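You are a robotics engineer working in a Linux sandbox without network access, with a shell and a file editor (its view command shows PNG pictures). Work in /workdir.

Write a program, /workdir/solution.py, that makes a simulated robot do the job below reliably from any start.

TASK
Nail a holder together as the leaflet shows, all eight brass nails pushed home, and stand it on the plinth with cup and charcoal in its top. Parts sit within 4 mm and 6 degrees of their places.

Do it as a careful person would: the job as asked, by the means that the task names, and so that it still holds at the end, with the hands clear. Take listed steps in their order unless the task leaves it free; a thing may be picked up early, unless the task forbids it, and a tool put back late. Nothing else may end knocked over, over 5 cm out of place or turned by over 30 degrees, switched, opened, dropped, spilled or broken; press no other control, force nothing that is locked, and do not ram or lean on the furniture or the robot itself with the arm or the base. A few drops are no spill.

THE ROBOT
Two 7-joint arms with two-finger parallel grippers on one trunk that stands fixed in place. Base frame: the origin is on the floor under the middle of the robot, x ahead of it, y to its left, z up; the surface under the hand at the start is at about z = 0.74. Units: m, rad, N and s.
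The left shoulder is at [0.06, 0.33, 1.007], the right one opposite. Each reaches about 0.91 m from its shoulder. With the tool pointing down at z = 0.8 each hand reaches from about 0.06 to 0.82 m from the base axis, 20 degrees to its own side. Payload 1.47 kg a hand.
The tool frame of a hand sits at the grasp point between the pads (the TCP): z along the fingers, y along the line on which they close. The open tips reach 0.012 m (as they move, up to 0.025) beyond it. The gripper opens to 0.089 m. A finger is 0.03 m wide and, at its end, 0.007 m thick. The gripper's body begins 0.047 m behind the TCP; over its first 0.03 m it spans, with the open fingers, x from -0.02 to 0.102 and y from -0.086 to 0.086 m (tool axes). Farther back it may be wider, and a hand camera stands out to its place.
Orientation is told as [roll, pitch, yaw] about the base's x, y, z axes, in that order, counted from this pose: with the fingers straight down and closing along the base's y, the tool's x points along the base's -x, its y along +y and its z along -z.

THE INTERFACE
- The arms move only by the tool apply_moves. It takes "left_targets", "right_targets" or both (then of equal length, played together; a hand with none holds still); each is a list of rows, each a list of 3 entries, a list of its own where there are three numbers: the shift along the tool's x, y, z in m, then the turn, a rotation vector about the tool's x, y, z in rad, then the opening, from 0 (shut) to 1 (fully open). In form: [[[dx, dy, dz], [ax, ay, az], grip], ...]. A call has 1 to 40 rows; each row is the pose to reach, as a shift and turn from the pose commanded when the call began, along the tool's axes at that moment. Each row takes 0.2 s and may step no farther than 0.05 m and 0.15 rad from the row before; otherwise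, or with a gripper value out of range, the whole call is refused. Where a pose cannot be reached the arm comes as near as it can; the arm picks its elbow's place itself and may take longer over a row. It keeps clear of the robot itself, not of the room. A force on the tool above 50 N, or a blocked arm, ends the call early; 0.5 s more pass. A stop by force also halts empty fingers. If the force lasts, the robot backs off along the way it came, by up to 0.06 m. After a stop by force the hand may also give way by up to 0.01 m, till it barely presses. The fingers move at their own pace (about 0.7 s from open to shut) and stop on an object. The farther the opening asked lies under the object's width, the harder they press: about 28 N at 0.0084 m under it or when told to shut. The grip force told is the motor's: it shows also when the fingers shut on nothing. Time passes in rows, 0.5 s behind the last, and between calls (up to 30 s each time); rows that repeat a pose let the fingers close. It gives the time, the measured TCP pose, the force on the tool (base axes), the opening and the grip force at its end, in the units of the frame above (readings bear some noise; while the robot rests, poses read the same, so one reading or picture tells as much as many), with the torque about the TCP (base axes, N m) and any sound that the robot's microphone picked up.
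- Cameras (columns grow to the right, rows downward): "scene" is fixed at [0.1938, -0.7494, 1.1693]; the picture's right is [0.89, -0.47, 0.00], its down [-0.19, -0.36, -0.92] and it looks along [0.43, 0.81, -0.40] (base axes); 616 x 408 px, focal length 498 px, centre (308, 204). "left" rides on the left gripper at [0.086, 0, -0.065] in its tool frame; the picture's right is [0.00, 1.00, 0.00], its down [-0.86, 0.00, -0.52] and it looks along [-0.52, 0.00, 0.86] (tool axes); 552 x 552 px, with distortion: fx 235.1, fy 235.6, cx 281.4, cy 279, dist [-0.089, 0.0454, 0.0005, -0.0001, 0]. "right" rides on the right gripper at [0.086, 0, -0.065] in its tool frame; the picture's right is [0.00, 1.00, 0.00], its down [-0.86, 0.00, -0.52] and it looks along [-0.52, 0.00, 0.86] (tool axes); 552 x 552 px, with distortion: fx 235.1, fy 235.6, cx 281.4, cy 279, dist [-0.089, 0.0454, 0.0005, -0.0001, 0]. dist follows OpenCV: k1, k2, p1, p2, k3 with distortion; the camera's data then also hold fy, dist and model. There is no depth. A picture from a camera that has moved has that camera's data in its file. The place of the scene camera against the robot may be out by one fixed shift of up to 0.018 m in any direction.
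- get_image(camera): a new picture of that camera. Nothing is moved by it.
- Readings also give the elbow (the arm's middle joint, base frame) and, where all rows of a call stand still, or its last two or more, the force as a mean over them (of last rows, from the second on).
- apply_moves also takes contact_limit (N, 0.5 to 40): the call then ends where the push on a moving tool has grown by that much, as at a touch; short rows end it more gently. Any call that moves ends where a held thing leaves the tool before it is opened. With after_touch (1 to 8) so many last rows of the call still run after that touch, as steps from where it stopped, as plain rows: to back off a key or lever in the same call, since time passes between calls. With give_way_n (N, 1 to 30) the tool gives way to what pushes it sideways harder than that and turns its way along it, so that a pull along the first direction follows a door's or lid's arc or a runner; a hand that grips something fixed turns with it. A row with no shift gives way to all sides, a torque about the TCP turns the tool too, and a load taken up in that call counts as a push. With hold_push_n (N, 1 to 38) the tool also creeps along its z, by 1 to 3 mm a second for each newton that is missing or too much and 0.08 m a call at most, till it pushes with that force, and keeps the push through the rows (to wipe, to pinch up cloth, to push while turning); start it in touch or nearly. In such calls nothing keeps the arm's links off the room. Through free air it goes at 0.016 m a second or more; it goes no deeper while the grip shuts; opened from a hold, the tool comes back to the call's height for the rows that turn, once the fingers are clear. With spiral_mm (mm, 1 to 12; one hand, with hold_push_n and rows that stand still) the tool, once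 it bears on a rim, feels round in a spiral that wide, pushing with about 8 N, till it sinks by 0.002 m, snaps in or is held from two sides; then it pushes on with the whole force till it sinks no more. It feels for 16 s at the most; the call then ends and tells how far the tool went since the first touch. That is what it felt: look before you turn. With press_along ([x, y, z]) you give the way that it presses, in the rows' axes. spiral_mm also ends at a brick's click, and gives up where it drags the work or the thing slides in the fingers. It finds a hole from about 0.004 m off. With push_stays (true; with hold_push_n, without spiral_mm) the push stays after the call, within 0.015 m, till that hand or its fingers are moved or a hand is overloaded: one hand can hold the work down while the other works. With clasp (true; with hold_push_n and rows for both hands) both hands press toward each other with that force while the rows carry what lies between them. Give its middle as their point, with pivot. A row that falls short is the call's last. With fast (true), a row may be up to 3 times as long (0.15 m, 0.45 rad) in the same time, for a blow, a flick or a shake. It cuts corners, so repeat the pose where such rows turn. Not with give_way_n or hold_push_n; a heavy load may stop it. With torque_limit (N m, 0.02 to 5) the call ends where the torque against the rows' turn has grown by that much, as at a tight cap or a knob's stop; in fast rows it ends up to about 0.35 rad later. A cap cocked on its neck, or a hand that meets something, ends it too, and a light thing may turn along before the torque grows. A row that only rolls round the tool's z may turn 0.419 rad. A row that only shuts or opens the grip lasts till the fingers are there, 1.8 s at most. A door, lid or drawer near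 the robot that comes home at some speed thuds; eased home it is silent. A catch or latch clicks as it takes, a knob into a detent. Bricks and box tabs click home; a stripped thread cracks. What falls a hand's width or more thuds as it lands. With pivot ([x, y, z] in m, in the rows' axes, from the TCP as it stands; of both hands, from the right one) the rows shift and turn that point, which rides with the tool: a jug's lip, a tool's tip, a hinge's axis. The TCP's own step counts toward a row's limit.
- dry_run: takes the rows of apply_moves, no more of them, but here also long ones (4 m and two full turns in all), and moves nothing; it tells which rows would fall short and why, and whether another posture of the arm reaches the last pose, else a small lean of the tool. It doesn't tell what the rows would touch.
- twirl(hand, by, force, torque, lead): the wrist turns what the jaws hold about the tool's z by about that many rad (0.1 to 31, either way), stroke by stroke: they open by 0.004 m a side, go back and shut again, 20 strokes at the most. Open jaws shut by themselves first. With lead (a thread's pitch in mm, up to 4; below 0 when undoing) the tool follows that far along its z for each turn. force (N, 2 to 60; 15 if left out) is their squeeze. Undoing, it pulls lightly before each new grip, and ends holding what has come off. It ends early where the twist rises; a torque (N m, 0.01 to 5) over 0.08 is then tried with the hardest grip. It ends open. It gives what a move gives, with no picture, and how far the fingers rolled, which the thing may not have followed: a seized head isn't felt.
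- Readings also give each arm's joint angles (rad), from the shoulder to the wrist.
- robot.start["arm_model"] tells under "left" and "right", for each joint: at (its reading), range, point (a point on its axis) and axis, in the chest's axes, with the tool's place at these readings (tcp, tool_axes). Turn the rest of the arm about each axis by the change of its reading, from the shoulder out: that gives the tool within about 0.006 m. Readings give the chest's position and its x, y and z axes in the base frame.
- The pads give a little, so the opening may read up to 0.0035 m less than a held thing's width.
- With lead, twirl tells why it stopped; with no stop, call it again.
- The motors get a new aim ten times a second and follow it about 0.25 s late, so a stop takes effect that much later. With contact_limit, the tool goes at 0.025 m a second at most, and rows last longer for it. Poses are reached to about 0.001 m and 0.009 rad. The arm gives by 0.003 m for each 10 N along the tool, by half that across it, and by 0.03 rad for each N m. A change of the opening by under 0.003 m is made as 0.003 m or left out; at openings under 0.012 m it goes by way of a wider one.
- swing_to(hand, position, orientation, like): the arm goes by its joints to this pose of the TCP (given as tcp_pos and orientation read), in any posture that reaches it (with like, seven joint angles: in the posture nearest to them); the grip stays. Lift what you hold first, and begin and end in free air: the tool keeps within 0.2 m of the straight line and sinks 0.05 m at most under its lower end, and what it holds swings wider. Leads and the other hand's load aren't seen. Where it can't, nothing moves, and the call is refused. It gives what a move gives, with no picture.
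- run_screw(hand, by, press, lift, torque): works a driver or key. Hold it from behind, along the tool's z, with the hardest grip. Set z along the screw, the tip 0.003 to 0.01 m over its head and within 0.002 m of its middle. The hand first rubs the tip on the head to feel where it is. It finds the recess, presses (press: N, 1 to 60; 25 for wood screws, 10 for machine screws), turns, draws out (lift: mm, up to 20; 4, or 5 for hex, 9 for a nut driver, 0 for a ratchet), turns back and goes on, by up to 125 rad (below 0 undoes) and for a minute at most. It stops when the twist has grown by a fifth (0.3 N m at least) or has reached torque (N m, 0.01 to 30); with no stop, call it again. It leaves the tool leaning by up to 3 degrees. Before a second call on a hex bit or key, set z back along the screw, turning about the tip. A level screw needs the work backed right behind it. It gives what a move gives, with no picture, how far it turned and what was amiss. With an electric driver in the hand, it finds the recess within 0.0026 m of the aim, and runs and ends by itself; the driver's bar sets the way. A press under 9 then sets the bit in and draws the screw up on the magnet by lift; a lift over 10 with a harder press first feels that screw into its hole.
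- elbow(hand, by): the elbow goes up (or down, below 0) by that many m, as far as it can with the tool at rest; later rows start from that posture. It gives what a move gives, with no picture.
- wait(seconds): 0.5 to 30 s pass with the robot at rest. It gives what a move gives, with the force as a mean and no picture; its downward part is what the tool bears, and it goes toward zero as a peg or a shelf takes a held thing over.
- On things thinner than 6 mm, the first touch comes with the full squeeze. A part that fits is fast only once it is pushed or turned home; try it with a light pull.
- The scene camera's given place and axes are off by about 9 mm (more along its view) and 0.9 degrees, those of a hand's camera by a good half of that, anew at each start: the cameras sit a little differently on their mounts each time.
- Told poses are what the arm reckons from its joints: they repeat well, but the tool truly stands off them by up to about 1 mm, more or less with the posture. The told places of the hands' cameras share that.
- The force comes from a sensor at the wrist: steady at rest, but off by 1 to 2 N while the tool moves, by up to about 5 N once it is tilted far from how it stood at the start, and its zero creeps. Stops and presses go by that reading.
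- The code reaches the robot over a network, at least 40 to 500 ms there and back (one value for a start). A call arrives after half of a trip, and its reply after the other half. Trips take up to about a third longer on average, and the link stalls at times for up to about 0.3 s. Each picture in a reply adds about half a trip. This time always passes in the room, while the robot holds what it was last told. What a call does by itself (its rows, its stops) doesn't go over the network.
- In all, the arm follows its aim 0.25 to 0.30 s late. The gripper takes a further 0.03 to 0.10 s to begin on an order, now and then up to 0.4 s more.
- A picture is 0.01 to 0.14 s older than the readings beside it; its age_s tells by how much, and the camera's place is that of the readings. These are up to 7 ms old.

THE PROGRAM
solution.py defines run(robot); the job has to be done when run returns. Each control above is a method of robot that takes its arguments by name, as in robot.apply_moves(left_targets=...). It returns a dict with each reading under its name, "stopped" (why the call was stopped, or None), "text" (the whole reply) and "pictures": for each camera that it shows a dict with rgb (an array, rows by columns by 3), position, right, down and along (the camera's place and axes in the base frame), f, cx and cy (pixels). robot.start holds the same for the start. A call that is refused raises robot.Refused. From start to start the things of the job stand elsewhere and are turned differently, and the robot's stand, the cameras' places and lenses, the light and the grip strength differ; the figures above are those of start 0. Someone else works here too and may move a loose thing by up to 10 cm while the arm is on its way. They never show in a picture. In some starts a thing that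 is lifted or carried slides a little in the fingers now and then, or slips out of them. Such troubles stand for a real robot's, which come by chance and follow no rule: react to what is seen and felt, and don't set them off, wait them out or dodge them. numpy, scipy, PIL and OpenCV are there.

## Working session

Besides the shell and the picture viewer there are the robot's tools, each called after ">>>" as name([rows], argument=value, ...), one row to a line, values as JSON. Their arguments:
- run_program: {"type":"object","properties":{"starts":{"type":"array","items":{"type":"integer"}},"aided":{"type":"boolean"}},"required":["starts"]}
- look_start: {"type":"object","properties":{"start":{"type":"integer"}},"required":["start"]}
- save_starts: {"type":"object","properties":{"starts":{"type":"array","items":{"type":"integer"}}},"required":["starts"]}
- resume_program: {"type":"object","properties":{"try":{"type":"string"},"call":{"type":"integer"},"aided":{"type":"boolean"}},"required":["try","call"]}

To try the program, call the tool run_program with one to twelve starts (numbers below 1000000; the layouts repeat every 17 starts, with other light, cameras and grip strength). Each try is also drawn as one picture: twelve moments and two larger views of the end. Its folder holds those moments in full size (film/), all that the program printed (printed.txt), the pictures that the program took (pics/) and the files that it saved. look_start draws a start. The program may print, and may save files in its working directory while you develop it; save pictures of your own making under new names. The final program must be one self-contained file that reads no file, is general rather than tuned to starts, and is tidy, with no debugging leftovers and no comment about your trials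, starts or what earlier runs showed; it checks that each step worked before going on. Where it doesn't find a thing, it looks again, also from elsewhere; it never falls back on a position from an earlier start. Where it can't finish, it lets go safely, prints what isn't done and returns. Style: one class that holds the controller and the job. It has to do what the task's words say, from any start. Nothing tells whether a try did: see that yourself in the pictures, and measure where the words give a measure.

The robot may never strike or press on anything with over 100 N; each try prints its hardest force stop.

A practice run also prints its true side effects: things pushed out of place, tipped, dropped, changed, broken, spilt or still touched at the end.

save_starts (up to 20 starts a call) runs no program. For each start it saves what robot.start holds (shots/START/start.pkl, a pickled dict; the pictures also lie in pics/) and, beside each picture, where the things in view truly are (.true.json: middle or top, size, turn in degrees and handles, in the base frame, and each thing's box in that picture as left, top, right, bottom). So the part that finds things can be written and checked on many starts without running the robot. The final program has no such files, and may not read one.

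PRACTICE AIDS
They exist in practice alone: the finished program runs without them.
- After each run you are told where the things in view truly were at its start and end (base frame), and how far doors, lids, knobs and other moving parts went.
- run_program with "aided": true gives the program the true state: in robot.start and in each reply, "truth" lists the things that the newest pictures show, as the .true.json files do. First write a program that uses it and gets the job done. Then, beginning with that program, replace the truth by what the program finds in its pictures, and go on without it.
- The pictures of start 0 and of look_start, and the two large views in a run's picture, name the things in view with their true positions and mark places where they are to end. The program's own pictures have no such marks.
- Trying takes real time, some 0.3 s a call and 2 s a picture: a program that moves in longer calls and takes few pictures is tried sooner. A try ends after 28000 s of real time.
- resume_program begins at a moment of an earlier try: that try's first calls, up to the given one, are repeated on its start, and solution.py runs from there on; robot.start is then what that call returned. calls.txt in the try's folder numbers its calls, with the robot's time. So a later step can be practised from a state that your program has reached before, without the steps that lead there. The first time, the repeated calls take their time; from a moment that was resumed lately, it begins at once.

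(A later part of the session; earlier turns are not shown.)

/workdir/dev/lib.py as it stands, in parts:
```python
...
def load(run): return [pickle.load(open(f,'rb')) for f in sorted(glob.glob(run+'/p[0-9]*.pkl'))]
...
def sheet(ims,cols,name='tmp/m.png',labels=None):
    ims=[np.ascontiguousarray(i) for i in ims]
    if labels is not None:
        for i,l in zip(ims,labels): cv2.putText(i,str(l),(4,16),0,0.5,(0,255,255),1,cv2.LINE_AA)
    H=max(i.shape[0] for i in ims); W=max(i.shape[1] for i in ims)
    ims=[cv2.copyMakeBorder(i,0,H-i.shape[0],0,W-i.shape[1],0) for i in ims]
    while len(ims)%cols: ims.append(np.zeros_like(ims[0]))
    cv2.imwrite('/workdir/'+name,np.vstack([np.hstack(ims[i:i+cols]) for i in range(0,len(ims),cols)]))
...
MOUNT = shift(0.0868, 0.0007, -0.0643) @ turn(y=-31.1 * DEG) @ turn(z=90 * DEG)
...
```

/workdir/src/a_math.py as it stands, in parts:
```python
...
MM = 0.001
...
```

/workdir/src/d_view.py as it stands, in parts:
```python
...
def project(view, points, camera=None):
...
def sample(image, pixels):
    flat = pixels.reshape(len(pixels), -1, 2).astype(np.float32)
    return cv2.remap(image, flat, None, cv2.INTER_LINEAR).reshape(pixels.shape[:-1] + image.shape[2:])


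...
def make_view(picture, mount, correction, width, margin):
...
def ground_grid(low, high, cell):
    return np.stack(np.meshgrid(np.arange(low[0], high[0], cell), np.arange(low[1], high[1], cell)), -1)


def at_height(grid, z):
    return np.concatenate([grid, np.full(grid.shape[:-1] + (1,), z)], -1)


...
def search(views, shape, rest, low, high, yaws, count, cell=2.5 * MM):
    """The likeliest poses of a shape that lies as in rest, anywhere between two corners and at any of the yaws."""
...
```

```bash
cd /workdir && ls runs/037_start216/pics | grep png | sort -n | tail -26 | tr '\n' ' '; python3 - <<'E'
exec(open('/workdir/dev/lib.py').read())
import json
fs=sorted(glob.glob('runs/037_start216/pics/*right.png'),key=lambda f:int(os.path.basename(f).split('_')[0]))[-22:]
ims=[];lab=[]
for f in fs:
    j=json.load(open(f[:-4]+'.json')); j['rgb']=cv2.imread(f)[:,:,::-1]
    v=make_view(j,MOUNT,np.eye(4),0.088,2*MM)
    g=at_height(ground_grid((0.70,-0.36),(1.04,-0.02),0.0017),0.76)
    ims.append(sample(v.rgb,project(v,g))[::-1,:,::-1].astype(np.uint8)); lab.append(os.path.basename(f)[:4])
sheet(ims,6,labels=lab)
E
```

```text
992_right.png 994_right.png 997_right.png 1007_right.png 1012_right.png 1016_right.png 1019_right.png 1022_right.png 1026_right.png 1037_right.png 1040_right.png 1042_right.png 1046_right.png 1051_right.png 1057_right.png 1067_right.png 1069_right.png 1072_right.png 1076_right.png 1081_right.png 1088_right.png 1098_right.png 1100_right.png 1102_right.png 1104_right.png 1106_right.png 
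```

View /workdir/tmp/m.png

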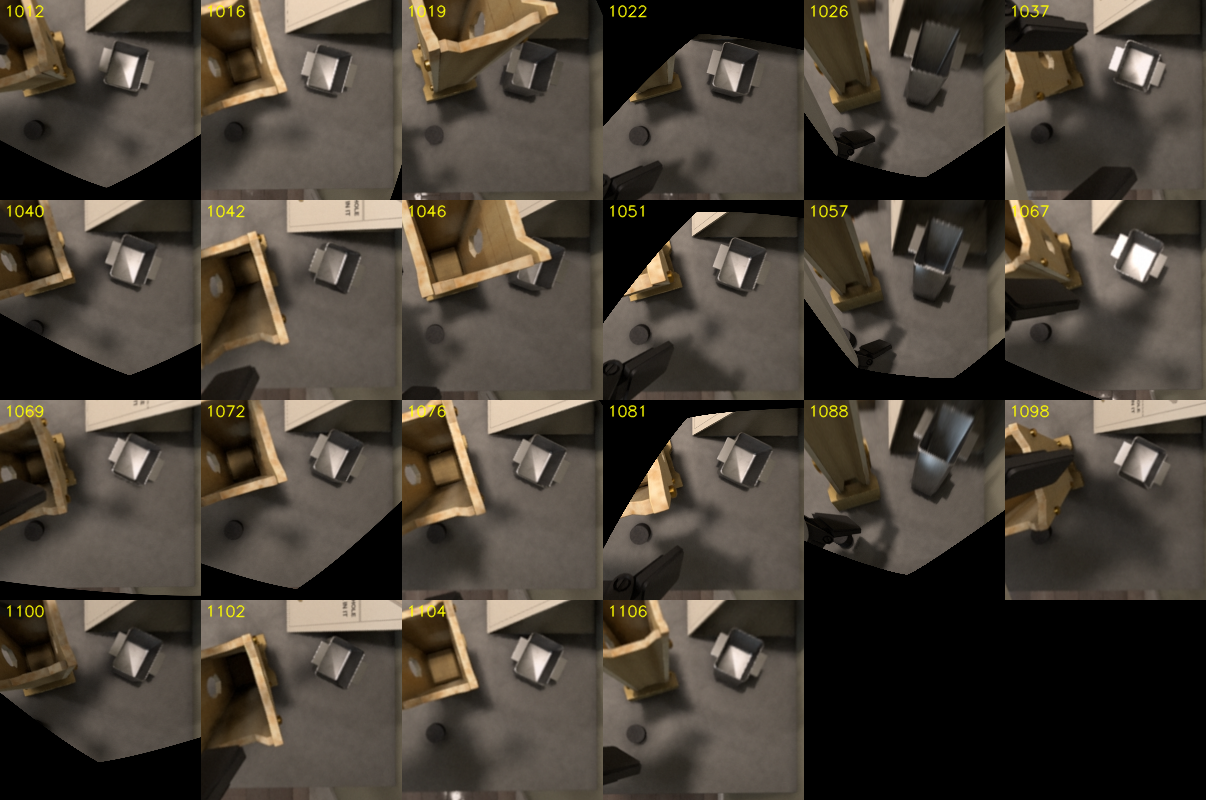

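```bash
cd /workdir && cat dev/t_end.py | head -40; cat dev/T; grep -h "STATE.*after" runs/035_start148/log.txt | tail -6; for r in runs/03[456]_*; do python3 - $r <<'E'
import sys,re
r=sys.argv[1]; L=open(r+'/log.txt').read().split('\n'); P={}
for l in L:
    m=re.search(r'(located|found) (plinth|cup|charcoal|side panel \d|keyhole panel \d|nail block) \S+ <\[(\S+) (\S+) (\S+)\] \[\S+ \S+ (\S+)\]',l)
    if m:
        p=tuple(map(float,m.groups()[2:]))
        if m[1]=='located': P[m[2]]=p
        elif m[2] in P and abs(p[2]-P[m[2]][2])<4:
            print(r[-12:],int(r.split('start')[1])%17,m[2],P[m[2]][:2],'->',round(p[0]-P[m[2]][0]),round(p[1]-P[m[2]][1]),round(p[3]-P[m[2]][3])); del P[m[2]]
E
done
```

```text
exec(open('dev/lib.py').read())
half=turn(z=np.pi)
for s in map(int,sys.argv[1:]):
    self=offline_job(s); T=self.things; J=T['jig'].pose; P=T['plinth'].pose; H=P@ON_PLINTH; out=[]
    def go(name,tg):
        it=T[name]; W=self.ways(it,[(0,p) for p in tg],it.kind.grips,True); K=self.ways(it,[(0,it.pose@t) for t in it.kind.twins],it.kind.grips); C=self.choose(it,[(0,p) for p in tg])
        out.append('%s %s/%s:%s'%(name[:4],'%.1f'%K[0].cost if K else 'NONE','%.1f'%W[0].cost if W else 'NONE','%s%s%.1f'%(C[0].hand[0],C[1].hand[0],C[0].cost+C[1].cost) if C else 'NONE')); it.pose=tg[0]
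    go('side panel 1',[J@BAY_A@SIDE_PLACES[1]]); go('side panel 2',[J@BAY_A@SIDE_PLACES[0]]); go('keyhole panel 1',[J@BAY_A@FACE_PLACE])
    for n in list(T):
        if 'side' in n or n=='keyhole panel 1' or T[n].shape is NAIL: del T[n]
    go('keyhole panel 2',[J@BAY_B@FACE_PLACE]); del T['keyhole panel 2']
    self.note('holder',HOLDER,J@BAY_B); go('holder',[H,P@half@ON_PLINTH]); go('cup',[H@CUP_PLACE,H@CUP_PLACE@half]); go('charcoal',[H@CUP_PLACE@at_mm(z=9),H@CUP_PLACE@half@at_mm(z=9)])
    print(s,(P[:2,3]/MM).round(),round(heading(P)/DEG),' '.join(out),flush=True)
#!/bin/bash
# T script argsA -- argsB : two processes side by side
s=$1; shift; a=(); while [ "$1" != "--" ]; do a+=("$1"); shift; done; shift
OMP_NUM_THREADS=1 python3 $s "${a[@]}" > tmp/a.txt 2>&1 & OMP_NUM_THREADS=1 python3 $s "$@" > tmp/b.txt 2>&1; wait; cat tmp/a.txt tmp/b.txt
#808 1539s === STATE 808 after push nail 4 home in keyhole panel 2
#808 1539s === STATE 808 after 
#815 1554s === STATE 815 after 
#837 1600s === STATE 837 after stand the holder on the plinth
#880 1695s === STATE 880 after hang the cup in the holder
#898 1725s === STATE 898 after lay the charcoal in the cup
034_start108 6 plinth (434.8, -162.9) -> 0 0 0
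034_start119 0 plinth (582.2, -111.9) -> 19 -34 2
034_start120 1 plinth (607.7, -74.3) -> 0 0 0
034_start120 1 cup (574.7, -221.3) -> 27 -88 5
034_start123 4 plinth (305.2, 37.1) -> 0 0 0
034_start126 7 plinth (553.3, -366.3) -> -1 -1 0
034_start128 9 plinth (553.5, -187.2) -> -1 0 0
034_start129 10 plinth (576.3, -226.9) -> 0 0 0
034_start130 11 plinth (622.7, -120.0) -> 0 0 0
034_start133 14 plinth (646.6, -224.7) -> 1 1 0
034_start134 15 plinth (647.8, -163.1) -> 1 0 0
/034_start74 6 plinth (434.9, -163.8) -> 0 0 0
/034_start91 6 plinth (435.3, -162.9) -> 0 0 0
035_start144 8 plinth (579.9, -49.2) -> 31 -38 1
035_start145 9 plinth (552.6, -188.0) -> 28 -12 -2
035_start148 12 cup (900.5, -221.9) -> -335 -67 91
```

```bash
cd /workdir && ls && cmp solution.py tmp/final_037.py && wc -l solution.py src/* && cat src/j_work*
```

```text
dev
pics
runs
shots
solution.py
src
start0
tmp
  2360 solution.py
   174 src/a_math.py
   151 src/b_shape.py
   141 src/c_parts.py
   242 src/d_view.py
   105 src/e_fallen.py
   156 src/e_nail.py
   141 src/e_ways.py
   418 src/f_job.py
   137 src/g_find.py
   172 src/h_handle.py
   259 src/i_carry.py
   206 src/j_work.py
  4662 total

    # Nailing

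    def next_nail(self, targets):
        """The nail in a hand, or else one that is easy to bring. Those in the way of the work go first."""
        def judge(nail):
            chain = self.choose(nail, targets)
            return sum(way.cost for way in chain) / 4 if chain else 3.5

        bay = (self.things["jig"].pose @ BAY_B)[:2, 3]
        options = [(100 * min(norm(nail.pose[:2, 3] - bay), 0.15) - 50 * nail.pose[2, 3], nail) for nail in self.loose_nails()]
        return self.load[LEFT] or self.load[RIGHT] or self.cheapest(options, judge) or self.find_nail()

    def reseat(self, hand):
        """Passes a nail that sits badly to the other hand, so that it can be taken anew."""
        load = self.load[hand]
        grips = [(grip.cost, grip) for grip in load.kind.between if can_pass(load.grip, grip)]
        self.hand_over(hand, self.cheapest(grips))

    def set_nail(self, name, hole):
        """Sticks a nail through a hole of a keyhole panel into the side panel under it."""
        panel = self.things[name]
        mouth = panel.pose @ shift(*hole) @ OVER
        targets = [(abs(yaw) / 40, mouth @ turn(z=(side + yaw) * DEG) @ at_mm(z=-10)) for side in (-90, 90) for yaw in both_ways(15, 30)]
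        hand, target = self.fetch(self.next_nail(targets), targets)
        load, mouth = self.load[hand], placed(target, mouth[:3, 3])
        inward = shift(*-7 * MM * np.sign(hole[1]) * panel.pose[:3, 1])

        def at(depth):
            return mouth @ shift(z=depth * MM - NAIL_LENGTH) @ inverse(load.pose)

        # A look tells how the nail leans, a touch on the panel how far it stands out, another look where the hole is.
        self.make_way(OTHER[hand], at(16))
        self.travel(hand, inward @ at(-10), at(16))
        view = self.picture(hand)
        self.confirm(panel, [view], SEATED)
        self.measure_load(hand, [view], [0.01, 0.002, 0, 0.5, 0, 0], shift(*load.pose[:3, 3]))
        room = clearance([at(9)], load.width, self.others())[0]
        if abs(load.pose[1, 2]) > 0.42 or room < -MM or self.plan(hand, [at(-10), at(9)])[0] == np.inf:
            self.reseat(hand)
            raise Trouble("a nail leans too much in the fingers")
        self.move(hand, inward @ at(-10))
        if self.move(hand, inward @ at(8), 18 * MM, 0.6 * MM, contact_limit=3):
            self.move(hand, inward @ at(-10))
            self.reseat(hand)
            raise Trouble("a nail doesn't stand out of the fingers")
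        touch = self.measured(hand)
        self.move(hand, inverse(inward) @ at_mm(z=8 + 20 * abs(load.pose[1, 2])) @ self.aim[hand])
        view = self.picture(hand)
        self.confirm(panel, [view], SEATED)
        point, darkness = hole_in(view, placed(mouth, carry(panel.pose, hole)))
        self.log("hole", (point - carry(panel.pose, hole)) / MM, darkness)  #dev
        if darkness < 0.1:
            raise Trouble("a nail hole isn't to be seen")
        mouth = placed(mouth, point)
        load.pose = load.pose @ shift(z=-carry(inverse(mouth) @ touch @ load.pose, NAIL_POINT)[2])
        self.measure_load(hand, [view], [0.01, 0.002, 0, 0.03, 0, 0], shift(*carry(load.pose, NAIL_POINT)))
        self.log("in hand", load.pose, "nominal", inverse(load.grip.tool))  #dev

        # Neither a lean toward the camera nor the hole in the side panel shows, so these are felt for.
        self.snapped = False
        for load.pose in [nudged(load.pose, (0, 0, 0, 0, lean * DEG, 0)) for lean in both_ways(4, 8, 12, 16) + [0]]:
            self.move(hand, at(-2.5))
            self.move(hand, at(5), 1, 0.7 * MM, contact_limit=3)
            self.log("peck", (inverse(at(5)) @ self.measured(hand))[:3, 3] / MM)  #dev
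            if (at(5) - self.measured(hand))[:3, 3] @ mouth[:3, 2] < 3.2 * MM:
                break
            self.move(hand, at(-2.5))
        else:
            self.move(hand, at(-10))
            self.reseat(hand)
            raise Trouble("a nail missed its hole")
        for mouth in [shift(*panel.pose[:3, :2] @ offset) @ mouth for offset in SPIRAL]:
            self.move(hand, at(4))
            if self.press(hand, at(15), 6) < 4.7 * MM:
                break
            self.log("peck again")  #dev
        self.press(hand, at(15), 16)
        self.log("pushed to", (inverse(mouth) @ self.held(hand).pose)[:3, 3] / MM + (0, 0, 20), self.force(hand))  #dev
        self.let_go(hand)
        self.nails_left -= 1
        self.standing = hand, placed(turn_between(self.aim[hand][:3, 2], mouth[:3, 2]) @ self.aim[hand], mouth[:3, 3])
        self.move(hand, at(-8))

    def nail(self, name, hole):
        """Sets a nail and presses on it with the shut finger tips till it snaps home."""
        if not self.standing:
            self.set_nail(name, hole)
        hand, mouth = self.standing
        leans = [(abs(lean) / 2, turn(y=lean * DEG) @ shift(lean / 3 * MM, 0, -tip_reach(0))) for lean in both_ways(7, 14, 20)]
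        stroke = np.array([mouth @ at_mm(z=-23), mouth])
        tips = self.cheapest(leans, lambda tips: min(self.plan(hand, stroke @ tips)[0], 99))

        def at(height):
            return mouth @ at_mm(z=-height) @ tips

        self.make_way(OTHER[hand], at(0))
        self.travel(hand, at(23), at(0))
        self.set_fingers(hand, 0)
        self.press(hand, at(0), 38)
        height = (at(0) - self.measured(hand))[:3, 3] @ mouth[:3, 2]
        self.log("pressed to", height / MM, self.force(hand), self.snapped)  #dev
        self.move(hand, at(30))
        if not self.snapped:
            self.set_fingers(hand, WIDE_OPEN)
            head = carry(mouth, [0, 0, HEAD_HALF - max(height, 2 * HEAD_HALF)])
            if height > 9.5 * MM or not brass_at(self.picture(hand), head):
                self.standing, self.nails_left = None, self.nails_left + 1
                self.note_nail("fallen nail", mouth @ at_mm(z=-10))
                raise Trouble("a nail is loose")
            if height > 2 * HEAD_HALF + 1.5 * MM or self.variety < 2:
                raise Trouble("a nail doesn't go home")
        self.standing = None

    def join(self, name, panel, *parts):
        """Takes a nailed panel and the parts under it as one thing from now on."""
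        self.note(name, KINDS[name].shape, self.things.pop(panel).pose @ inverse(FACE_PLACE))
        for part in parts:
            del self.things[part]

    # The job

    def stand_clear(self):
        """Gets the hands into free air on their own sides."""
        for hand in sorted(OTHER, key=lambda hand: bool(self.load[hand])):
            self.withdraw(hand)
        for hand in (LEFT, RIGHT, LEFT):
            try:
                self.make_way(hand, shift(0.45, 0, TABLE_TOP + 0.15) @ DOWN)
            except Trouble:
                self.withdraw(hand, 3 * AIR)

    def recover(self):
        """Finds what is lost, looks at what a hand holds, and lays that down if it keeps causing trouble."""
        self.stand_clear()
        for item in [item for item in self.things.values() if item.lost]:
            self.find_again(item)
        for hand, load in self.load.items():
            if load and load.shape is not NAIL:
                self.inspect(hand)
            if load and self.variety % 3 == 0:
                self.find_again(self.set_aside(load))

    def persist(self, steps):
        """Does the last step. After trouble it mends the placings before it and tries again with more variety.

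        Gives the trouble that is left.
        """
        placings = list(itertools.takewhile(lambda step: step[1] == self.place, steps[-2::-1]))[::-1]
        for self.variety in range(TRIES):
            try:
                if self.variety:
                    self.recover()
                for _, step, *arguments in placings * bool(self.variety and not self.standing) + steps[-1:]:
                    step(*arguments)
                return None
            except self.mishaps as trouble:
                self.log("TROUBLE", trouble, "" if isinstance(trouble, Trouble) else _tb.format_exc()[-900:])  #dev
                print("T#%d" % self.robot.n, str(trouble)[:60])  #dev
                self.save("trouble")  #dev
                if self.variety == TRIES - 1:
                    return trouble

    def steps(self):
        def nailing(panel):
            return [(f"push nail {number} home in {panel}", self.nail, panel, hole) for number, hole in enumerate(HOLES, 1)]

        half = turn(z=np.pi)
        return [("find the things", self.survey),
                ("stand side panel 1 in bay A", self.place, "side panel 1", "jig", BAY_A @ SIDE_PLACES[1]),
                ("stand side panel 2 in bay A", self.place, "side panel 2", "jig", BAY_A @ SIDE_PLACES[0]),
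                ("lay keyhole panel 1 on", self.place, "keyhole panel 1", "jig", BAY_A @ FACE_PLACE),
                *nailing("keyhole panel 1"),
                ("", self.join, "trough", "keyhole panel 1", "side panel 1", "side panel 2"),
                ("turn it over into bay B", self.place, "trough", "jig", BAY_B @ OVER),
                ("lay keyhole panel 2 on", self.place, "keyhole panel 2", "jig", BAY_B @ FACE_PLACE),
                *nailing("keyhole panel 2"),
                ("", self.join, "holder", "keyhole panel 2", "trough"),
                ("", self.check, "plinth"),
                ("stand the holder on the plinth", self.place, "holder", "plinth", ON_PLINTH, half @ ON_PLINTH),
                ("hang the cup in the holder", self.place, "cup", "holder", CUP_PLACE, CUP_PLACE @ half),
                ("lay the charcoal in the cup", self.place, "charcoal", "cup", CHARCOAL_PLACE, CHARCOAL_PLACE @ half)]

    def work(self):
        steps = self.steps()
        for number in range(len(steps)):
            _ = steps[number][0]  #dev
            if number < getattr(self, "done", 0): continue  #dev
            self.log("=== STEP", _)  #dev
            trouble = self.persist(steps[:number + 1])
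            if trouble:
                print(f"Stopped because {trouble}. Not done:", "; ".join(name for name, *_ in steps[number:] if name))
                break
            self.done = number + 1; self.save("after " + _)  #dev
        else:
            print("The holder is nailed together and stands on the plinth with cup and charcoal.")
        for hand in OTHER:
            with contextlib.suppress(*self.mishaps):
                if self.load[hand]:
                    self.set_aside(self.load[hand])
        with contextlib.suppress(*self.mishaps):
            self.stand_clear()


def run(robot):
    Job(robot).work()
```

```bash
cd /workdir && cat src/h_handle*
```

```text
    # Choosing hands and grips

    def ways(self, item, poses, grips, putting=False, hands=(LEFT, RIGHT)):
        """The ways in which a hand can hold a thing at any of the (cost, pose) pairs, the best first."""
        ways, others = [], self.others(item.name, "table")
        for grip in sorted(grips, key=lambda grip: grip.cost):
            if sum(way.cost < grip.cost for way in ways) > 60 and not putting:
                break
            rise, opening = (grip.rise, grip.release) if putting else (np.eye(4), grip.opening)
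            tools = np.array([rise @ pose @ grip.tool for _, pose in poses])
            possible = clearance(tools, opening, [self.things["table"]]) > -MM
            if not possible.any() or clearance([grip.tool], opening, [thing("", item.shape, np.eye(4))])[0] < -MM:
                continue
            for (cost, pose), tool, room in zip(itertools.compress(poses, possible), tools[possible], access(tools[possible], opening, others)):
                for hand in hands if room > 0 else ():
                    crossing = 7 * max(-SIDE[hand] * tool[1, 3] - 0.05, 0) + 30 * max(0.36 - norm(tool[:2, 3] - self.arm[OTHER[hand]].point[0, :2]), 0)
                    effort = self.plan(hand, [ways_out(tool), tool], haste=0.1 * (self.load[hand] is item))[0]
                    if effort < np.inf:
                        ways.append(SimpleNamespace(cost=cost + grip.cost + squeeze(room) + crossing + effort, hand=hand, grip=grip, pose=pose))
        return sorted(ways, key=lambda way: way.cost)

    def picks(self, item, grips):
        """The ways to pick a thing up, or the way in which it is held. Awkward ways don't count for a nail."""
        holds = [SimpleNamespace(cost=0, hand=hand, grip=item.grip) for hand in OTHER if self.load[hand] is item]
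        return holds or [way for way in self.ways(item, [(0, item.pose @ twin) for twin in item.kind.twins], grips)
                         if item.shape is not NAIL or way.cost < 8 + self.variety]

    def choose(self, item, targets):
        """The best ways to hold a thing one after the other, from picking it up to having it at a target."""
        def cost(chain):
            return sum(way.cost for way in chain) + 4 * sum(a.hand != b.hand for a, b in zip(chain, chain[1:]))

        def judge(chain):
            return 0 if chain[-2].hand == chain[-1].hand or can_pass(chain[-2].grip, chain[-1].grip) else np.inf

        kind = item.kind
        for first, between, last in ((kind.grips, [], kind.grips), (kind.all_grips, kind.between, kind.last)):
            chains = [[pick] for pick in self.picks(item, first)]
            chains += [[pick, SimpleNamespace(cost=grip.cost, hand=OTHER[pick.hand], grip=grip)]
                       for pick, in chains for grip in between if can_pass(pick.grip, grip)]
            last = [*last, item.grip] if item.grip and item.shape is not NAIL else last
            puts = {(put.hand, id(put.grip)): put for put in self.ways(item, targets, last if chains else [], True)[::-1]}
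            chains = [chain + [put] for chain in chains for put in puts.values() if put.hand != chain[-1].hand or put.grip is chain[-1].grip]
            best = self.cheapest([(cost(chain), chain) for chain in chains], judge)
            if best:
                return best
        return None

    def best_target(self, hand, targets):
        """The one of the (cost, pose) targets that a hand can best bring its load to."""
        load = self.load[hand]
        ways = self.ways(load, targets, [load.grip], True, [hand])
        if not ways:
            raise Trouble(f"there is no room to put the {load.name}")
        return self.cheapest([(way.cost, way.pose) for way in ways])

    def open_spots(self, item, count):
        """(Cost, point) pairs on the table that both hands reach well, with room for a thing and away from the edge."""
        jig = self.things["jig"].pose
        grid = ground_grid(TABLE[0] + 0.05, TABLE[1] - 0.05, 0.01).reshape(-1, 2)
        points = carry(jig, at_height(grid, 0.005))
        room = gaps(points, self.others(item.name, "table")) - min(item.size, 0.06)
        far = np.max([norm(points[:, :2] - arm.point[0, :2]) for arm in self.arm.values()], 0)
        inside = grid[:, 0] - TABLE[0, 0]
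        costs = (15 * norm(points[:, :2] - HANDY) + 150 * (0.04 - room).clip(0) + np.where(room > 0.015, 0, np.inf)
                 + 30 * (0.11 - inside).clip(0) + 100 * (item.size - inside).clip(0) + 100 * (far - 0.72).clip(0))
        spots = []
        while len(spots) < count and costs.min() < np.inf:
            spots.append((costs.min(), at_height(points[costs.argmin(), :2], TABLE_TOP)))
            costs[norm(points - spots[-1][1]) < 0.07] = np.inf
        return spots

    def meeting(self, giver, grip, first):
        """Where a hand best holds out its load for its partner to come by way of a first pose and grip it."""
        taker, load = OTHER[giver], self.load[giver]
        relative = load.pose @ grip.tool
        facing = unit(relative[:3, 2] - [0, 0, 1]) * SIDE[giver]
        upright = turn_between(facing, [0, 1, 0]) @ shift(*-carry(relative, [0, 0, 0.02]))
        spots = self.open_spots(load, 5)
        spots += [(spots[0][0] + 8, (self.things["jig"].pose[0, 3] + x, 0, TABLE_TOP)) for x in (-0.14, -0.05)]
        options = []
        for (cost, spot), z, yaw, roll, pitch in itertools.product(spots, (0.06, 0.1, 0.15, 0.21, 0.28), both_ways(25), both_ways(25), range(0, 360, 30)):
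            pose = shift(*spot) @ shift(z=z) @ turn(z=yaw * DEG) @ turn(x=roll * DEG) @ turn(y=pitch * DEG) @ upright
            pointing = pose[:3, 2] + (pose @ relative)[:3, 2]
            options.append((cost / 2 + 12 * z + (abs(yaw) + abs(roll)) / 80 + norm(pointing) - pointing @ [0.4, 0, -0.9], pose))

        def judge(pose):
            taking = [pose @ load.pose @ first, pose @ relative]
            rooms = clearance([pose], load.width, self.others(), load), clearance(taking, grip.opening, self.others())
            if np.concatenate(rooms).min() < 0.03:
                return np.inf
            cost = self.plan(giver, [pose, pose @ shift(z=-0.07)], haste=0.04)[0]
            return cost + self.plan(taker, taking, haste=0.01)[0] - 1.5 if cost < np.inf else cost

        pose = self.cheapest(options, judge)
        if pose is None:
            raise Trouble(f"the hands can't meet to pass the {load.name}")
        return pose

    def strain(self, poses):
        """The cost of poses that are too far for either arm."""
        return 500 * max(min(max(overreach(arm, pose) for pose in poses) for arm in self.arm.values()) + 0.02, 0)

    def best_pinch(self, item):
        """The best way to catch a nail in a tight place, however it then sits in the fingers."""
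        def stance(numbers):
            roll, lean, yaw, aside, off, opening = numbers
            tool = turn(z=yaw) @ turn(roll, lean) @ DOWN
            tips = carry(tool, (aside, off * opening, tip_reach(opening)))
            lowest = carry(tool, hand_probes(round(opening / MM))[0])[:, 2].min()
            return placed(tool, (*(head - tips)[:2], body[:, 2].min() - lowest)), opening

        def fault(numbers):
            tool, opening = stance(numbers)
            aside, _, depth = (carry(inverse(tool), head) - (0, 0, tip_reach(opening))) / MM
            cover = min(-depth, 15.5 - abs(aside), 0.85 * (13 - abs(aside)) - 0.53 * depth)
            return (squeeze(access(shift(z=2 * MM) @ tool[None], opening, others)[0]) + squeeze(1.5 * gaps(body, [hand_at(tool, opening)]).min() - MM)
                    + max(4.5 - cover, 0) ** 2 + 4 * (tool[:3, 1] @ item.pose[:3, 2]) ** 2 + 20 * abs(numbers[0]) + 40 * opening + self.strain([tool]))

        head, others, ways = item.pose[:3, 3], self.others(item.name, "table"), []
        body = carry(item.pose, np.vstack([NAIL.corners, NAIL_BALLS[:, :3]]))
        for yaw in np.arange(8) * np.pi / 4:
            bounds = [(-0.15, 0.15), (-0.7, 0.7), (yaw, yaw + 0.8), (-0.016, 0.016), (-0.4, 0.4), (0.012, 0.036)]
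            best = differential_evolution(fault, bounds, maxiter=40, popsize=5, rng=self.chance, polish=False)
            tool, opening = stance(best.x)
            grip = grips_at(inverse(item.pose) @ shift(z=1.5 * MM) @ tool @ shift(z=tip_reach(12 * MM)), 12, opening / MM, cost=best.fun, play=11)[0]
            ways += self.ways(item, [(0, item.pose)], [grip])
            self.log("pinch?", best.fun, tool @ DOWN, best.x[3:] * (1000, 1, 1000), [round(way.cost, 1) for way in ways if way.grip is grip])  #dev
        return self.cheapest([(way.cost, way) for way in ways if way.grip.cost < 25])

    def best_push(self, item):
        """The best push on a thing: the hand, its pose from the thing's middle, and its way."""
        def stroke(numbers):
            roll, lean, yaw, bearing, aside, back, far = numbers
            tool = turn(roll, lean) @ turn(z=yaw) @ DOWN
            tips = carry(tool, hand_probes(0)[0])
            weights = np.exp(-tips[:, 2] / (4 * MM))
            lowest = np.r_[np.average(tips[:, :2], 0, weights), tips[:, 2].min() - body[:, 2].min()]
            start, end = carry(turn(z=bearing), [(-back, aside, 0), (far - back, aside, 0)])
            return shift(*start - lowest) @ tool, end - start

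        def stages(tool, way):
            return [shift(*middle + part * way + (0, 0, 2 * MM)) @ tool for part in np.linspace(0, 1, 9)]

        def fault(numbers):
            tool, way = stroke(numbers)
            tools = stages(tool, way)
            touch = gaps(body - np.linspace(0, way, 20)[:, None], [hand_at(shift(z=-2 * MM) @ tool, 0)]).min(1)
            shove = way * np.maximum.accumulate(touch < 0).mean()
            free = gaps(middle + body * (1, 1, 0.3) + np.linspace(0, shove, 4)[1:, None], others).min(1)
            return (squeeze(min(clearance(tools, 0, others).min(), 2 * touch[0])) + self.strain(tools[::8]) + 4 * norm(numbers[:2])
                    + 6 * abs(numbers[4]) / item.size + 300 * max(0.035 - norm(shove), 0) + 20 * (not shove.any())
                    + 300 * (0.03 - free).clip(0).mean() + (-free).clip(0).sum() / MM + 100 * (norm((middle + shove)[:2] - HANDY) - norm(middle[:2] - HANDY)))

        def judge(option):
            hand, tool, way = option
            tools = stages(tool, way)
            return self.plan(hand, [shift(z=0.07) @ tools[0], *tools[::8]])[0] if clearance(tools, 0, others).min() > 0 else np.inf

        middle, others, options = item.pose[:3, 3], self.others(item.name, "table"), []
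        outline = np.vstack([item.shape.corners, edge_samples(item.shape, item.size / 5).points])
        body = carry(item.pose, outline) - middle
        for bearing in np.arange(8) * np.pi / 4:
            bounds = [(-0.7, 0.7), (-0.7, 0.7), (-4, 4), (bearing, bearing + 0.8), (-item.size, item.size), (0, item.size + 0.02), (0.01, 0.06)]
            best = differential_evolution(fault, bounds, maxiter=40, popsize=5, rng=self.chance, polish=False)
            options += [(best.fun, (hand, *stroke(best.x))) for hand in OTHER]
            self.log("push?", best.fun, stroke(best.x)[0] @ DOWN, stroke(best.x)[1] / MM, best.x[4])  #dev
        best = self.cheapest(options, judge)
        if not best:
            raise Trouble(f"there is no way to shift the {item.name}")
        return best
```

```bash
cd /workdir && cat src/i_carry*
```

```text
    # Taking, passing and putting

    def refit(self, item, views, spread, frame=None):
        """Corrects a thing's pose from the views. Tells whether they show it there; a hidden nail is taken on trust."""
        loads = [self.held(hand) for hand, load in self.load.items() if load and load.name != item.name]
        around = solids_of(self.others(item.name, "table") + loads)
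        if item.shape is NAIL:
            balls = carry(item.pose, NAIL_BALLS[:, :3])
            screens = [planes for planes in around if item.name in self.things and gap_to(balls - (0, 0, 6 * MM), [planes]).min() > 0]
            if screens and not any(in_sight(view, balls, grown(screens, MM)).mean() > 0.6 for view in views):
                return True
            patches = [patch_of(view, balls, 11 * MM, grown(screens, MM)) for view in views]
            steps = np.vstack([np.zeros(6), self.chance.normal(0, 0.35, (400, 6)) * spread])
            pose, agreement = fit_nail(patches, [nudged(item.pose, step, frame) for step in steps], spread, frame)
        else:
            steps = self.chance.normal(0, 0.6, (25, 6)) if item.name in self.things else self.chance.normal(0, 0.7, (300, 6))
            pose, agreement = best_fit(views, item.shape, item.pose, spread, around, frame, steps)
        self.log("refit", item.name, agreement, pose, "by", (pose[:3, 3] - item.pose[:3, 3]) @ (np.eye(4) if frame is None else frame)[:3, :3] / MM, rotvec(pose @ inverse(item.pose)) @ (np.eye(4) if frame is None else frame)[:3, :3] / DEG)  #dev
        shown = agreement > (max(0.56 - 0.02 * self.variety, 0.45) if item.name in self.things else 0.45)
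        if shown:
            item.pose = pose
        return shown

    def confirm(self, item, views, spread):
        if not self.refit(item, views, spread):
            item.lost = True
            raise Trouble(f"the {item.name} isn't where it was")

    def check(self, name):
        """Looks whether a thing still stands where it did."""
        item = self.things[name]
        self.confirm(item, self.looks_at([item.pose[:3, 3]] * 2, 0.22, (np.pi / 2, np.pi)), LYING)

    def held(self, hand):
        load = self.load[hand]
        return thing(load.name, load.shape, self.measured(hand) @ load.pose)

    def measure_load(self, hand, views, spread=None, frame=shift(z=0.02)):
        """Corrects how a load sits in a hand, by shifts along and turns about the axes of a frame on the tool."""
        item, tool = self.held(hand), self.measured(hand)
        usual = PINCHED if self.width(hand) < 0.02 else SPANNED if item.size > 0.07 or self.variety else SUNK
        if not self.refit(item, views, spread or usual, tool @ frame):
            raise Trouble(f"the {item.name} isn't to be seen in the {hand} hand")
        self.load[hand].pose = inverse(tool) @ item.pose

    def inspect(self, hand):
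        """Has the other hand look at a load from the side, which shows even a far turn in the fingers."""
        partner, load, middle, across = OTHER[hand], self.load[hand], self.held(hand).pose[:3, 3], self.aim[hand][:3, 1]
        along = unit(across * np.sign(across @ (middle - self.arm[partner].point[0])) - (0, 0, 0.7))
        views = [self.picture(hand)]
        self.set_fingers(partner, WIDE_OPEN)
        with contextlib.suppress(NoWay):
            views.append(self.look(partner, middle, 0.22, np.arctan2(along[1], along[0]), along))
        with contextlib.suppress(Trouble):
            self.measure_load(hand, views, TURNED)
        load.grip = SimpleNamespace(**{**vars(load.grip), "tool": inverse(load.pose)})

    def reach(self, hand, tool, force=5, slack=2.5 * MM):
        """Feels its way to a pose, and goes back if it meets something before."""
        start = self.aim[hand]
        arrived = self.move(hand, tool, slack + 3 * MM, contact_limit=force)
        if not arrived and not close(self.aim[hand], tool, slack, 0.05):
            self.move(hand, start)
            raise Trouble(f"the {hand} hand met something")

    def grasp(self, hand, item, grip):
        width = self.set_fingers(hand, grip.width - grip.play - 8 * MM)
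        if abs(width - grip.width) > grip.play:
            self.set_fingers(hand, grip.opening)
            raise Trouble(f"the {hand} hand missed the {item.name}")
        pose = inverse(self.measured(hand)) @ item.pose @ grip.tool
        load = self.load[hand] = thing(item.name, item.shape, shift(pose[0, 3], 0, pose[2, 3]) @ inverse(grip.tool))
        load.width, load.grip = width, grip

    def let_go(self, hand):
        load, self.load[hand] = self.load[hand], None
        self.set_fingers(hand, load.grip.release)

    def hover(self, hand, tool, least, opening=None):
        """Takes a hand close to a pose, with a straight way left. Gives the shift from that pose."""
        self.make_way(OTHER[hand], tool)
        pose = self.clear_of(hand, tool, 10 * MM, least, opening)
        self.travel(hand, pose, tool)
        return pose @ inverse(tool)

    def take(self, item, way):
        """Picks a thing up. Till that has worked, it counts as lost."""
        hand, grip = way.hand, way.grip
        item.pose = way.pose
        self.set_fingers(hand, WIDE_OPEN)
        offset = self.hover(hand, item.pose @ grip.tool, 0.04, grip.opening)
        self.confirm(item, [self.picture(hand)], LYING)
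        tool = (item.pose if sure(grip) else way.pose) @ grip.tool
        room = access(tool[None], grip.opening, self.others(item.name, "table"))[0]
        if room < -MM or not close(tool @ inverse(grip.tool), item.pose, 3 * MM, 0.2):
            raise Trouble(f"the {item.name} lies otherwise than it seemed")
        self.opening[hand], item.lost = grip.opening, True
        self.move(hand, offset @ tool)
        ground = self.others(item.name) if item.shape is NAIL else [self.things["table"]]
        if clearance([tool], grip.opening, ground)[0] < 2.5 * MM:
            self.reach(hand, shift(z=-3.5 * MM) @ tool, 3, 6 * MM)
        else:
            self.reach(hand, tool)
        self.grasp(hand, item, grip)
        self.taken_from = self.things.pop(item.name).pose
        self.move(hand, self.clear_of(hand, tool, 10 * MM, 0.04), contact_limit=15)

    def hand_over(self, giver, grip):
        taker, load, spread, frame = OTHER[giver], self.load[giver], LOOSE, shift(z=0.02)
        if load.shape is NAIL:
            tilt = 0.6 if load.width > HEAD_RADIUS else 0
            spread, frame = [0.01, 0.01, 0.01, tilt, tilt, 0], load.pose
        else:
            self.measure_load(giver, [self.picture(giver)])
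        near = grip.tool @ shift(z=-0.02 - 0.45 * load.size)
        far = near @ shift(x=-0.075, z=-0.03)
        pose = self.meeting(giver, grip, far)
        self.set_fingers(taker, grip.opening)
        self.make_way(taker, pose)
        self.travel(giver, pose, pose @ shift(z=-0.07))
        item = self.held(giver)
        self.travel(taker, item.pose @ far, item.pose @ grip.tool)
        views = [self.picture(taker)]
        self.move(taker, item.pose @ near)
        self.measure_load(giver, views + [self.picture(taker)], spread, frame)
        item = self.held(giver)
        self.move(taker, item.pose @ near)
        self.reach(taker, item.pose @ grip.tool, 4, 3 * MM)
        self.grasp(taker, item, grip)
        self.let_go(giver)
        self.move(giver, pose @ shift(z=-0.07))

    def fetch(self, item, targets):
        """Gets a thing into a hand that can bring it to one of the (cost, pose) targets. Gives hand and pose."""
        for load in self.load.values():
            if load and load is not item:
                self.find_again(self.set_aside(load))
        for _ in range(6):
            chain = self.choose(item, targets)
            if chain:
                self.log("fetch", item.name, *[f"{way.hand} {way.cost:.1f} g{([g is way.grip for g in item.kind.all_grips] + [True]).index(True)}" for way in chain])  #dev
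                if not self.load[chain[0].hand]:
                    self.take(item, chain[0])
                for giver, taker in zip(chain, chain[1:]):
                    if giver.hand != taker.hand:
                        self.hand_over(giver.hand, taker.grip)
                return chain[-1].hand, self.best_target(chain[-1].hand, targets)
            if not self.ways(item, targets, item.kind.grips, True):
                break
            item = self.set_aside(item)
            item = self.find_again(item) if item.lost else item
        raise Trouble(f"there is no way to hold the {item.name}")

    def set_aside(self, item):
        """Lays a thing on a free part of the table that is easy to reach. If it can't be gripped, it is pushed."""
        pick = self.cheapest([(way.cost, way) for way in self.picks(item, item.kind.all_grips)])
        if not pick and item.shape is NAIL and self.variety % 4 < 3:
            pick = self.best_pinch(item)
        if not pick:
            return self.push(item)
        self.log("aside", item.name, pick.hand, pick.cost, ([g is pick.grip for g in item.kind.all_grips] + [True]).index(True))  #dev
        if not self.load[pick.hand]:
            self.take(item, pick)
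        load, targets = self.load[pick.hand], []
        for extra, pose in ((0, self.held(pick.hand).pose), (3, DOWN @ load.pose)):
            foot, tips = (-(points @ pose[2, :3]).min() for points in (item.shape.corners, carry(load.grip.tool, hand_shape(load.width).corners)))
            targets += [(cost + extra + max(tips - foot, 0) / MM, shift(*spot) @ turn(z=yaw * DEG) @ placed(pose, (0, 0, max(foot, tips) + 0.5 * MM)))
                        for cost, spot in self.open_spots(item, 5) for yaw in range(0, 360, 45)]
        tool = self.best_target(pick.hand, targets) @ inverse(load.pose)
        self.hover(pick.hand, tool, 0.03)
        item = self.set_down(pick.hand, tool, 25 * MM)
        item.lost = True
        return item

    def push(self, item):
        """Pushes a thing toward the open with the shut finger tips."""
        hand, tool, way = self.best_push(item)
        self.set_fingers(hand, WIDE_OPEN)
        offset = self.hover(hand, shift(*item.pose[:3, 3]) @ tool, 0.04, MM)
        self.confirm(item, [self.picture(hand)], LYING)
        tool, item.lost = shift(*item.pose[:3, 3]) @ tool, True
        self.opening[hand] = 0
        self.move(hand, offset @ tool)
        self.reach(hand, shift(z=-3 * MM) @ tool, 3, 6 * MM)
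        self.move(hand, shift(z=MM) @ placed(tool, self.measured(hand)[:3, 3]))
        self.move(hand, shift(*way) @ self.aim[hand], 1, 2 * MM, contact_limit=8)
        self.move(hand, self.clear_of(hand, self.aim[hand], AIR, 0.05), contact_limit=15)
        return item

    def set_down(self, hand, tool, slack, bears=True):
        """Lowers a load to a pose or till it bears on something near it, and lets it go there."""
        load, start, width = self.load[hand], self.aim[hand], self.width(hand)
        deepest = shift(z=-(slack + 4 * MM) * bears) @ tool
        self.move(hand, deepest, 2 * slack + 6 * MM, contact_limit=10 if load.size > 0.07 else 4)
        if not close(self.measured(hand), tool, slack + MM, 0.1) or abs(self.width(hand) - width) > slack / 5:
            self.move(hand, start)
            raise Trouble(f"the {load.name} doesn't come to rest where it should")
        self.move(hand, shift(z=self.measured(hand)[2, 3] - self.aim[hand][2, 3]) @ self.aim[hand])
        item = self.note(load.name, load.shape, self.held(hand).pose)
        self.let_go(hand)
        self.move(hand, self.clear_of(hand, self.aim[hand], AIR, 0.05), contact_limit=10)
        if self.room(hand, [self.aim[hand]], WIDE_OPEN)[0] > 5 * MM:
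            self.set_fingers(hand, WIDE_OPEN)
        return item

    def base_in(self, views, base, insist=False):
        """Where the views show a thing that something is put on. The jig is fixed, so it tells how the arm is off."""
        around = solids_of(self.others(base.name, "table") + [self.held(hand) for hand in OTHER if self.load[hand]])
        if base.kind:
            insist = insist and edges_shown(views, base.shape, base.pose, around) > 0.09
            (self.confirm if insist else self.refit)(base, views, LYING)
            return base.pose
        pose, agreement, _ = fit_pose(views, base.shape, base.pose, SLIGHT, around, (10, 7, 5, 3, 2, 1.5))
        self.log("base", agreement, inverse(base.pose) @ pose)  #dev
        return pose if agreement > 0.45 else base.pose

    def check_supports(self, load, target):
        """Has the free hand look whether the things that a load is to rest on are still there."""
        outline = carry(target, edge_samples(load.shape, 5 * MM).points)
        supports = [item for item in self.others() if item.kind and item.shape is not NAIL and gaps(outline, [item]).min() < 3 * MM]
        views = self.looks_at([target[:3, 3]] * 2) if supports else []
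        for item in supports:
            self.confirm(item, views, SEATED)

    def seated(self, item, base, place, views):
        """Whether the views show a thing in its place on a base."""
        target = self.base_in(views, base) @ place
        item.pose, agreement, _ = fit_pose(views, item.shape, target, SEATED, solids_of(self.others(item.name, "table")), (4, 3, 2, 1.5))
        self.log("sits", item.name, agreement, inverse(target) @ item.pose)  #dev
        return (agreement > 0.6 or self.refit(item, views, LOOSE)) and sits(item, target)

    def place(self, name, base, *places):
        """Brings a thing to any of its places on a base, unless it is there."""
        base, item = self.things[base], self.things.get(name)
        if item and any(sits(item, base.pose @ place, 5 * MM) for place in places):
            return
        hand, target = self.fetch(item or self.load[LEFT] or self.load[RIGHT], [(0, base.pose @ place) for place in places])
        load, place = self.load[hand], inverse(base.pose) @ target
        if self.variety % 3 == 2:
            self.check_supports(load, target)
        offset = self.hover(hand, load.grip.rise @ target @ inverse(load.pose), 0.02)
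        views, before = [self.picture(hand)], load.pose
        self.measure_load(hand, views)
        if load.width < 0.02 and not close(load.pose, before, 2 * MM, 2 * DEG):
            self.inspect(hand)
            self.make_way(OTHER[hand], target @ inverse(load.pose))
        seen = self.base_in(views, base, self.variety % 2 == 0)
        tool = load.grip.rise @ seen @ place @ inverse(load.pose)
        if access(tool[None], load.width, self.others())[0] < -3 * MM:
            raise Trouble(f"the {name} has turned so that the hand has no room")
        self.move(hand, shift(z=-5 * MM) @ offset @ tool)
        item = self.set_down(hand, tool, 3.5 * MM, not load.grip.rise[2, 3])
        views = [self.picture(hand)]
        if not self.seated(item, base, place, views):
            views += self.looks_at([item.pose[:3, 3] + offset for offset in 4 * AROUND[::2]], 0.2)
            if not self.seated(item, base, place, views):
                self.confirm(item, views, LOOSE)
                raise Trouble(f"the {name} doesn't sit in its place")
```

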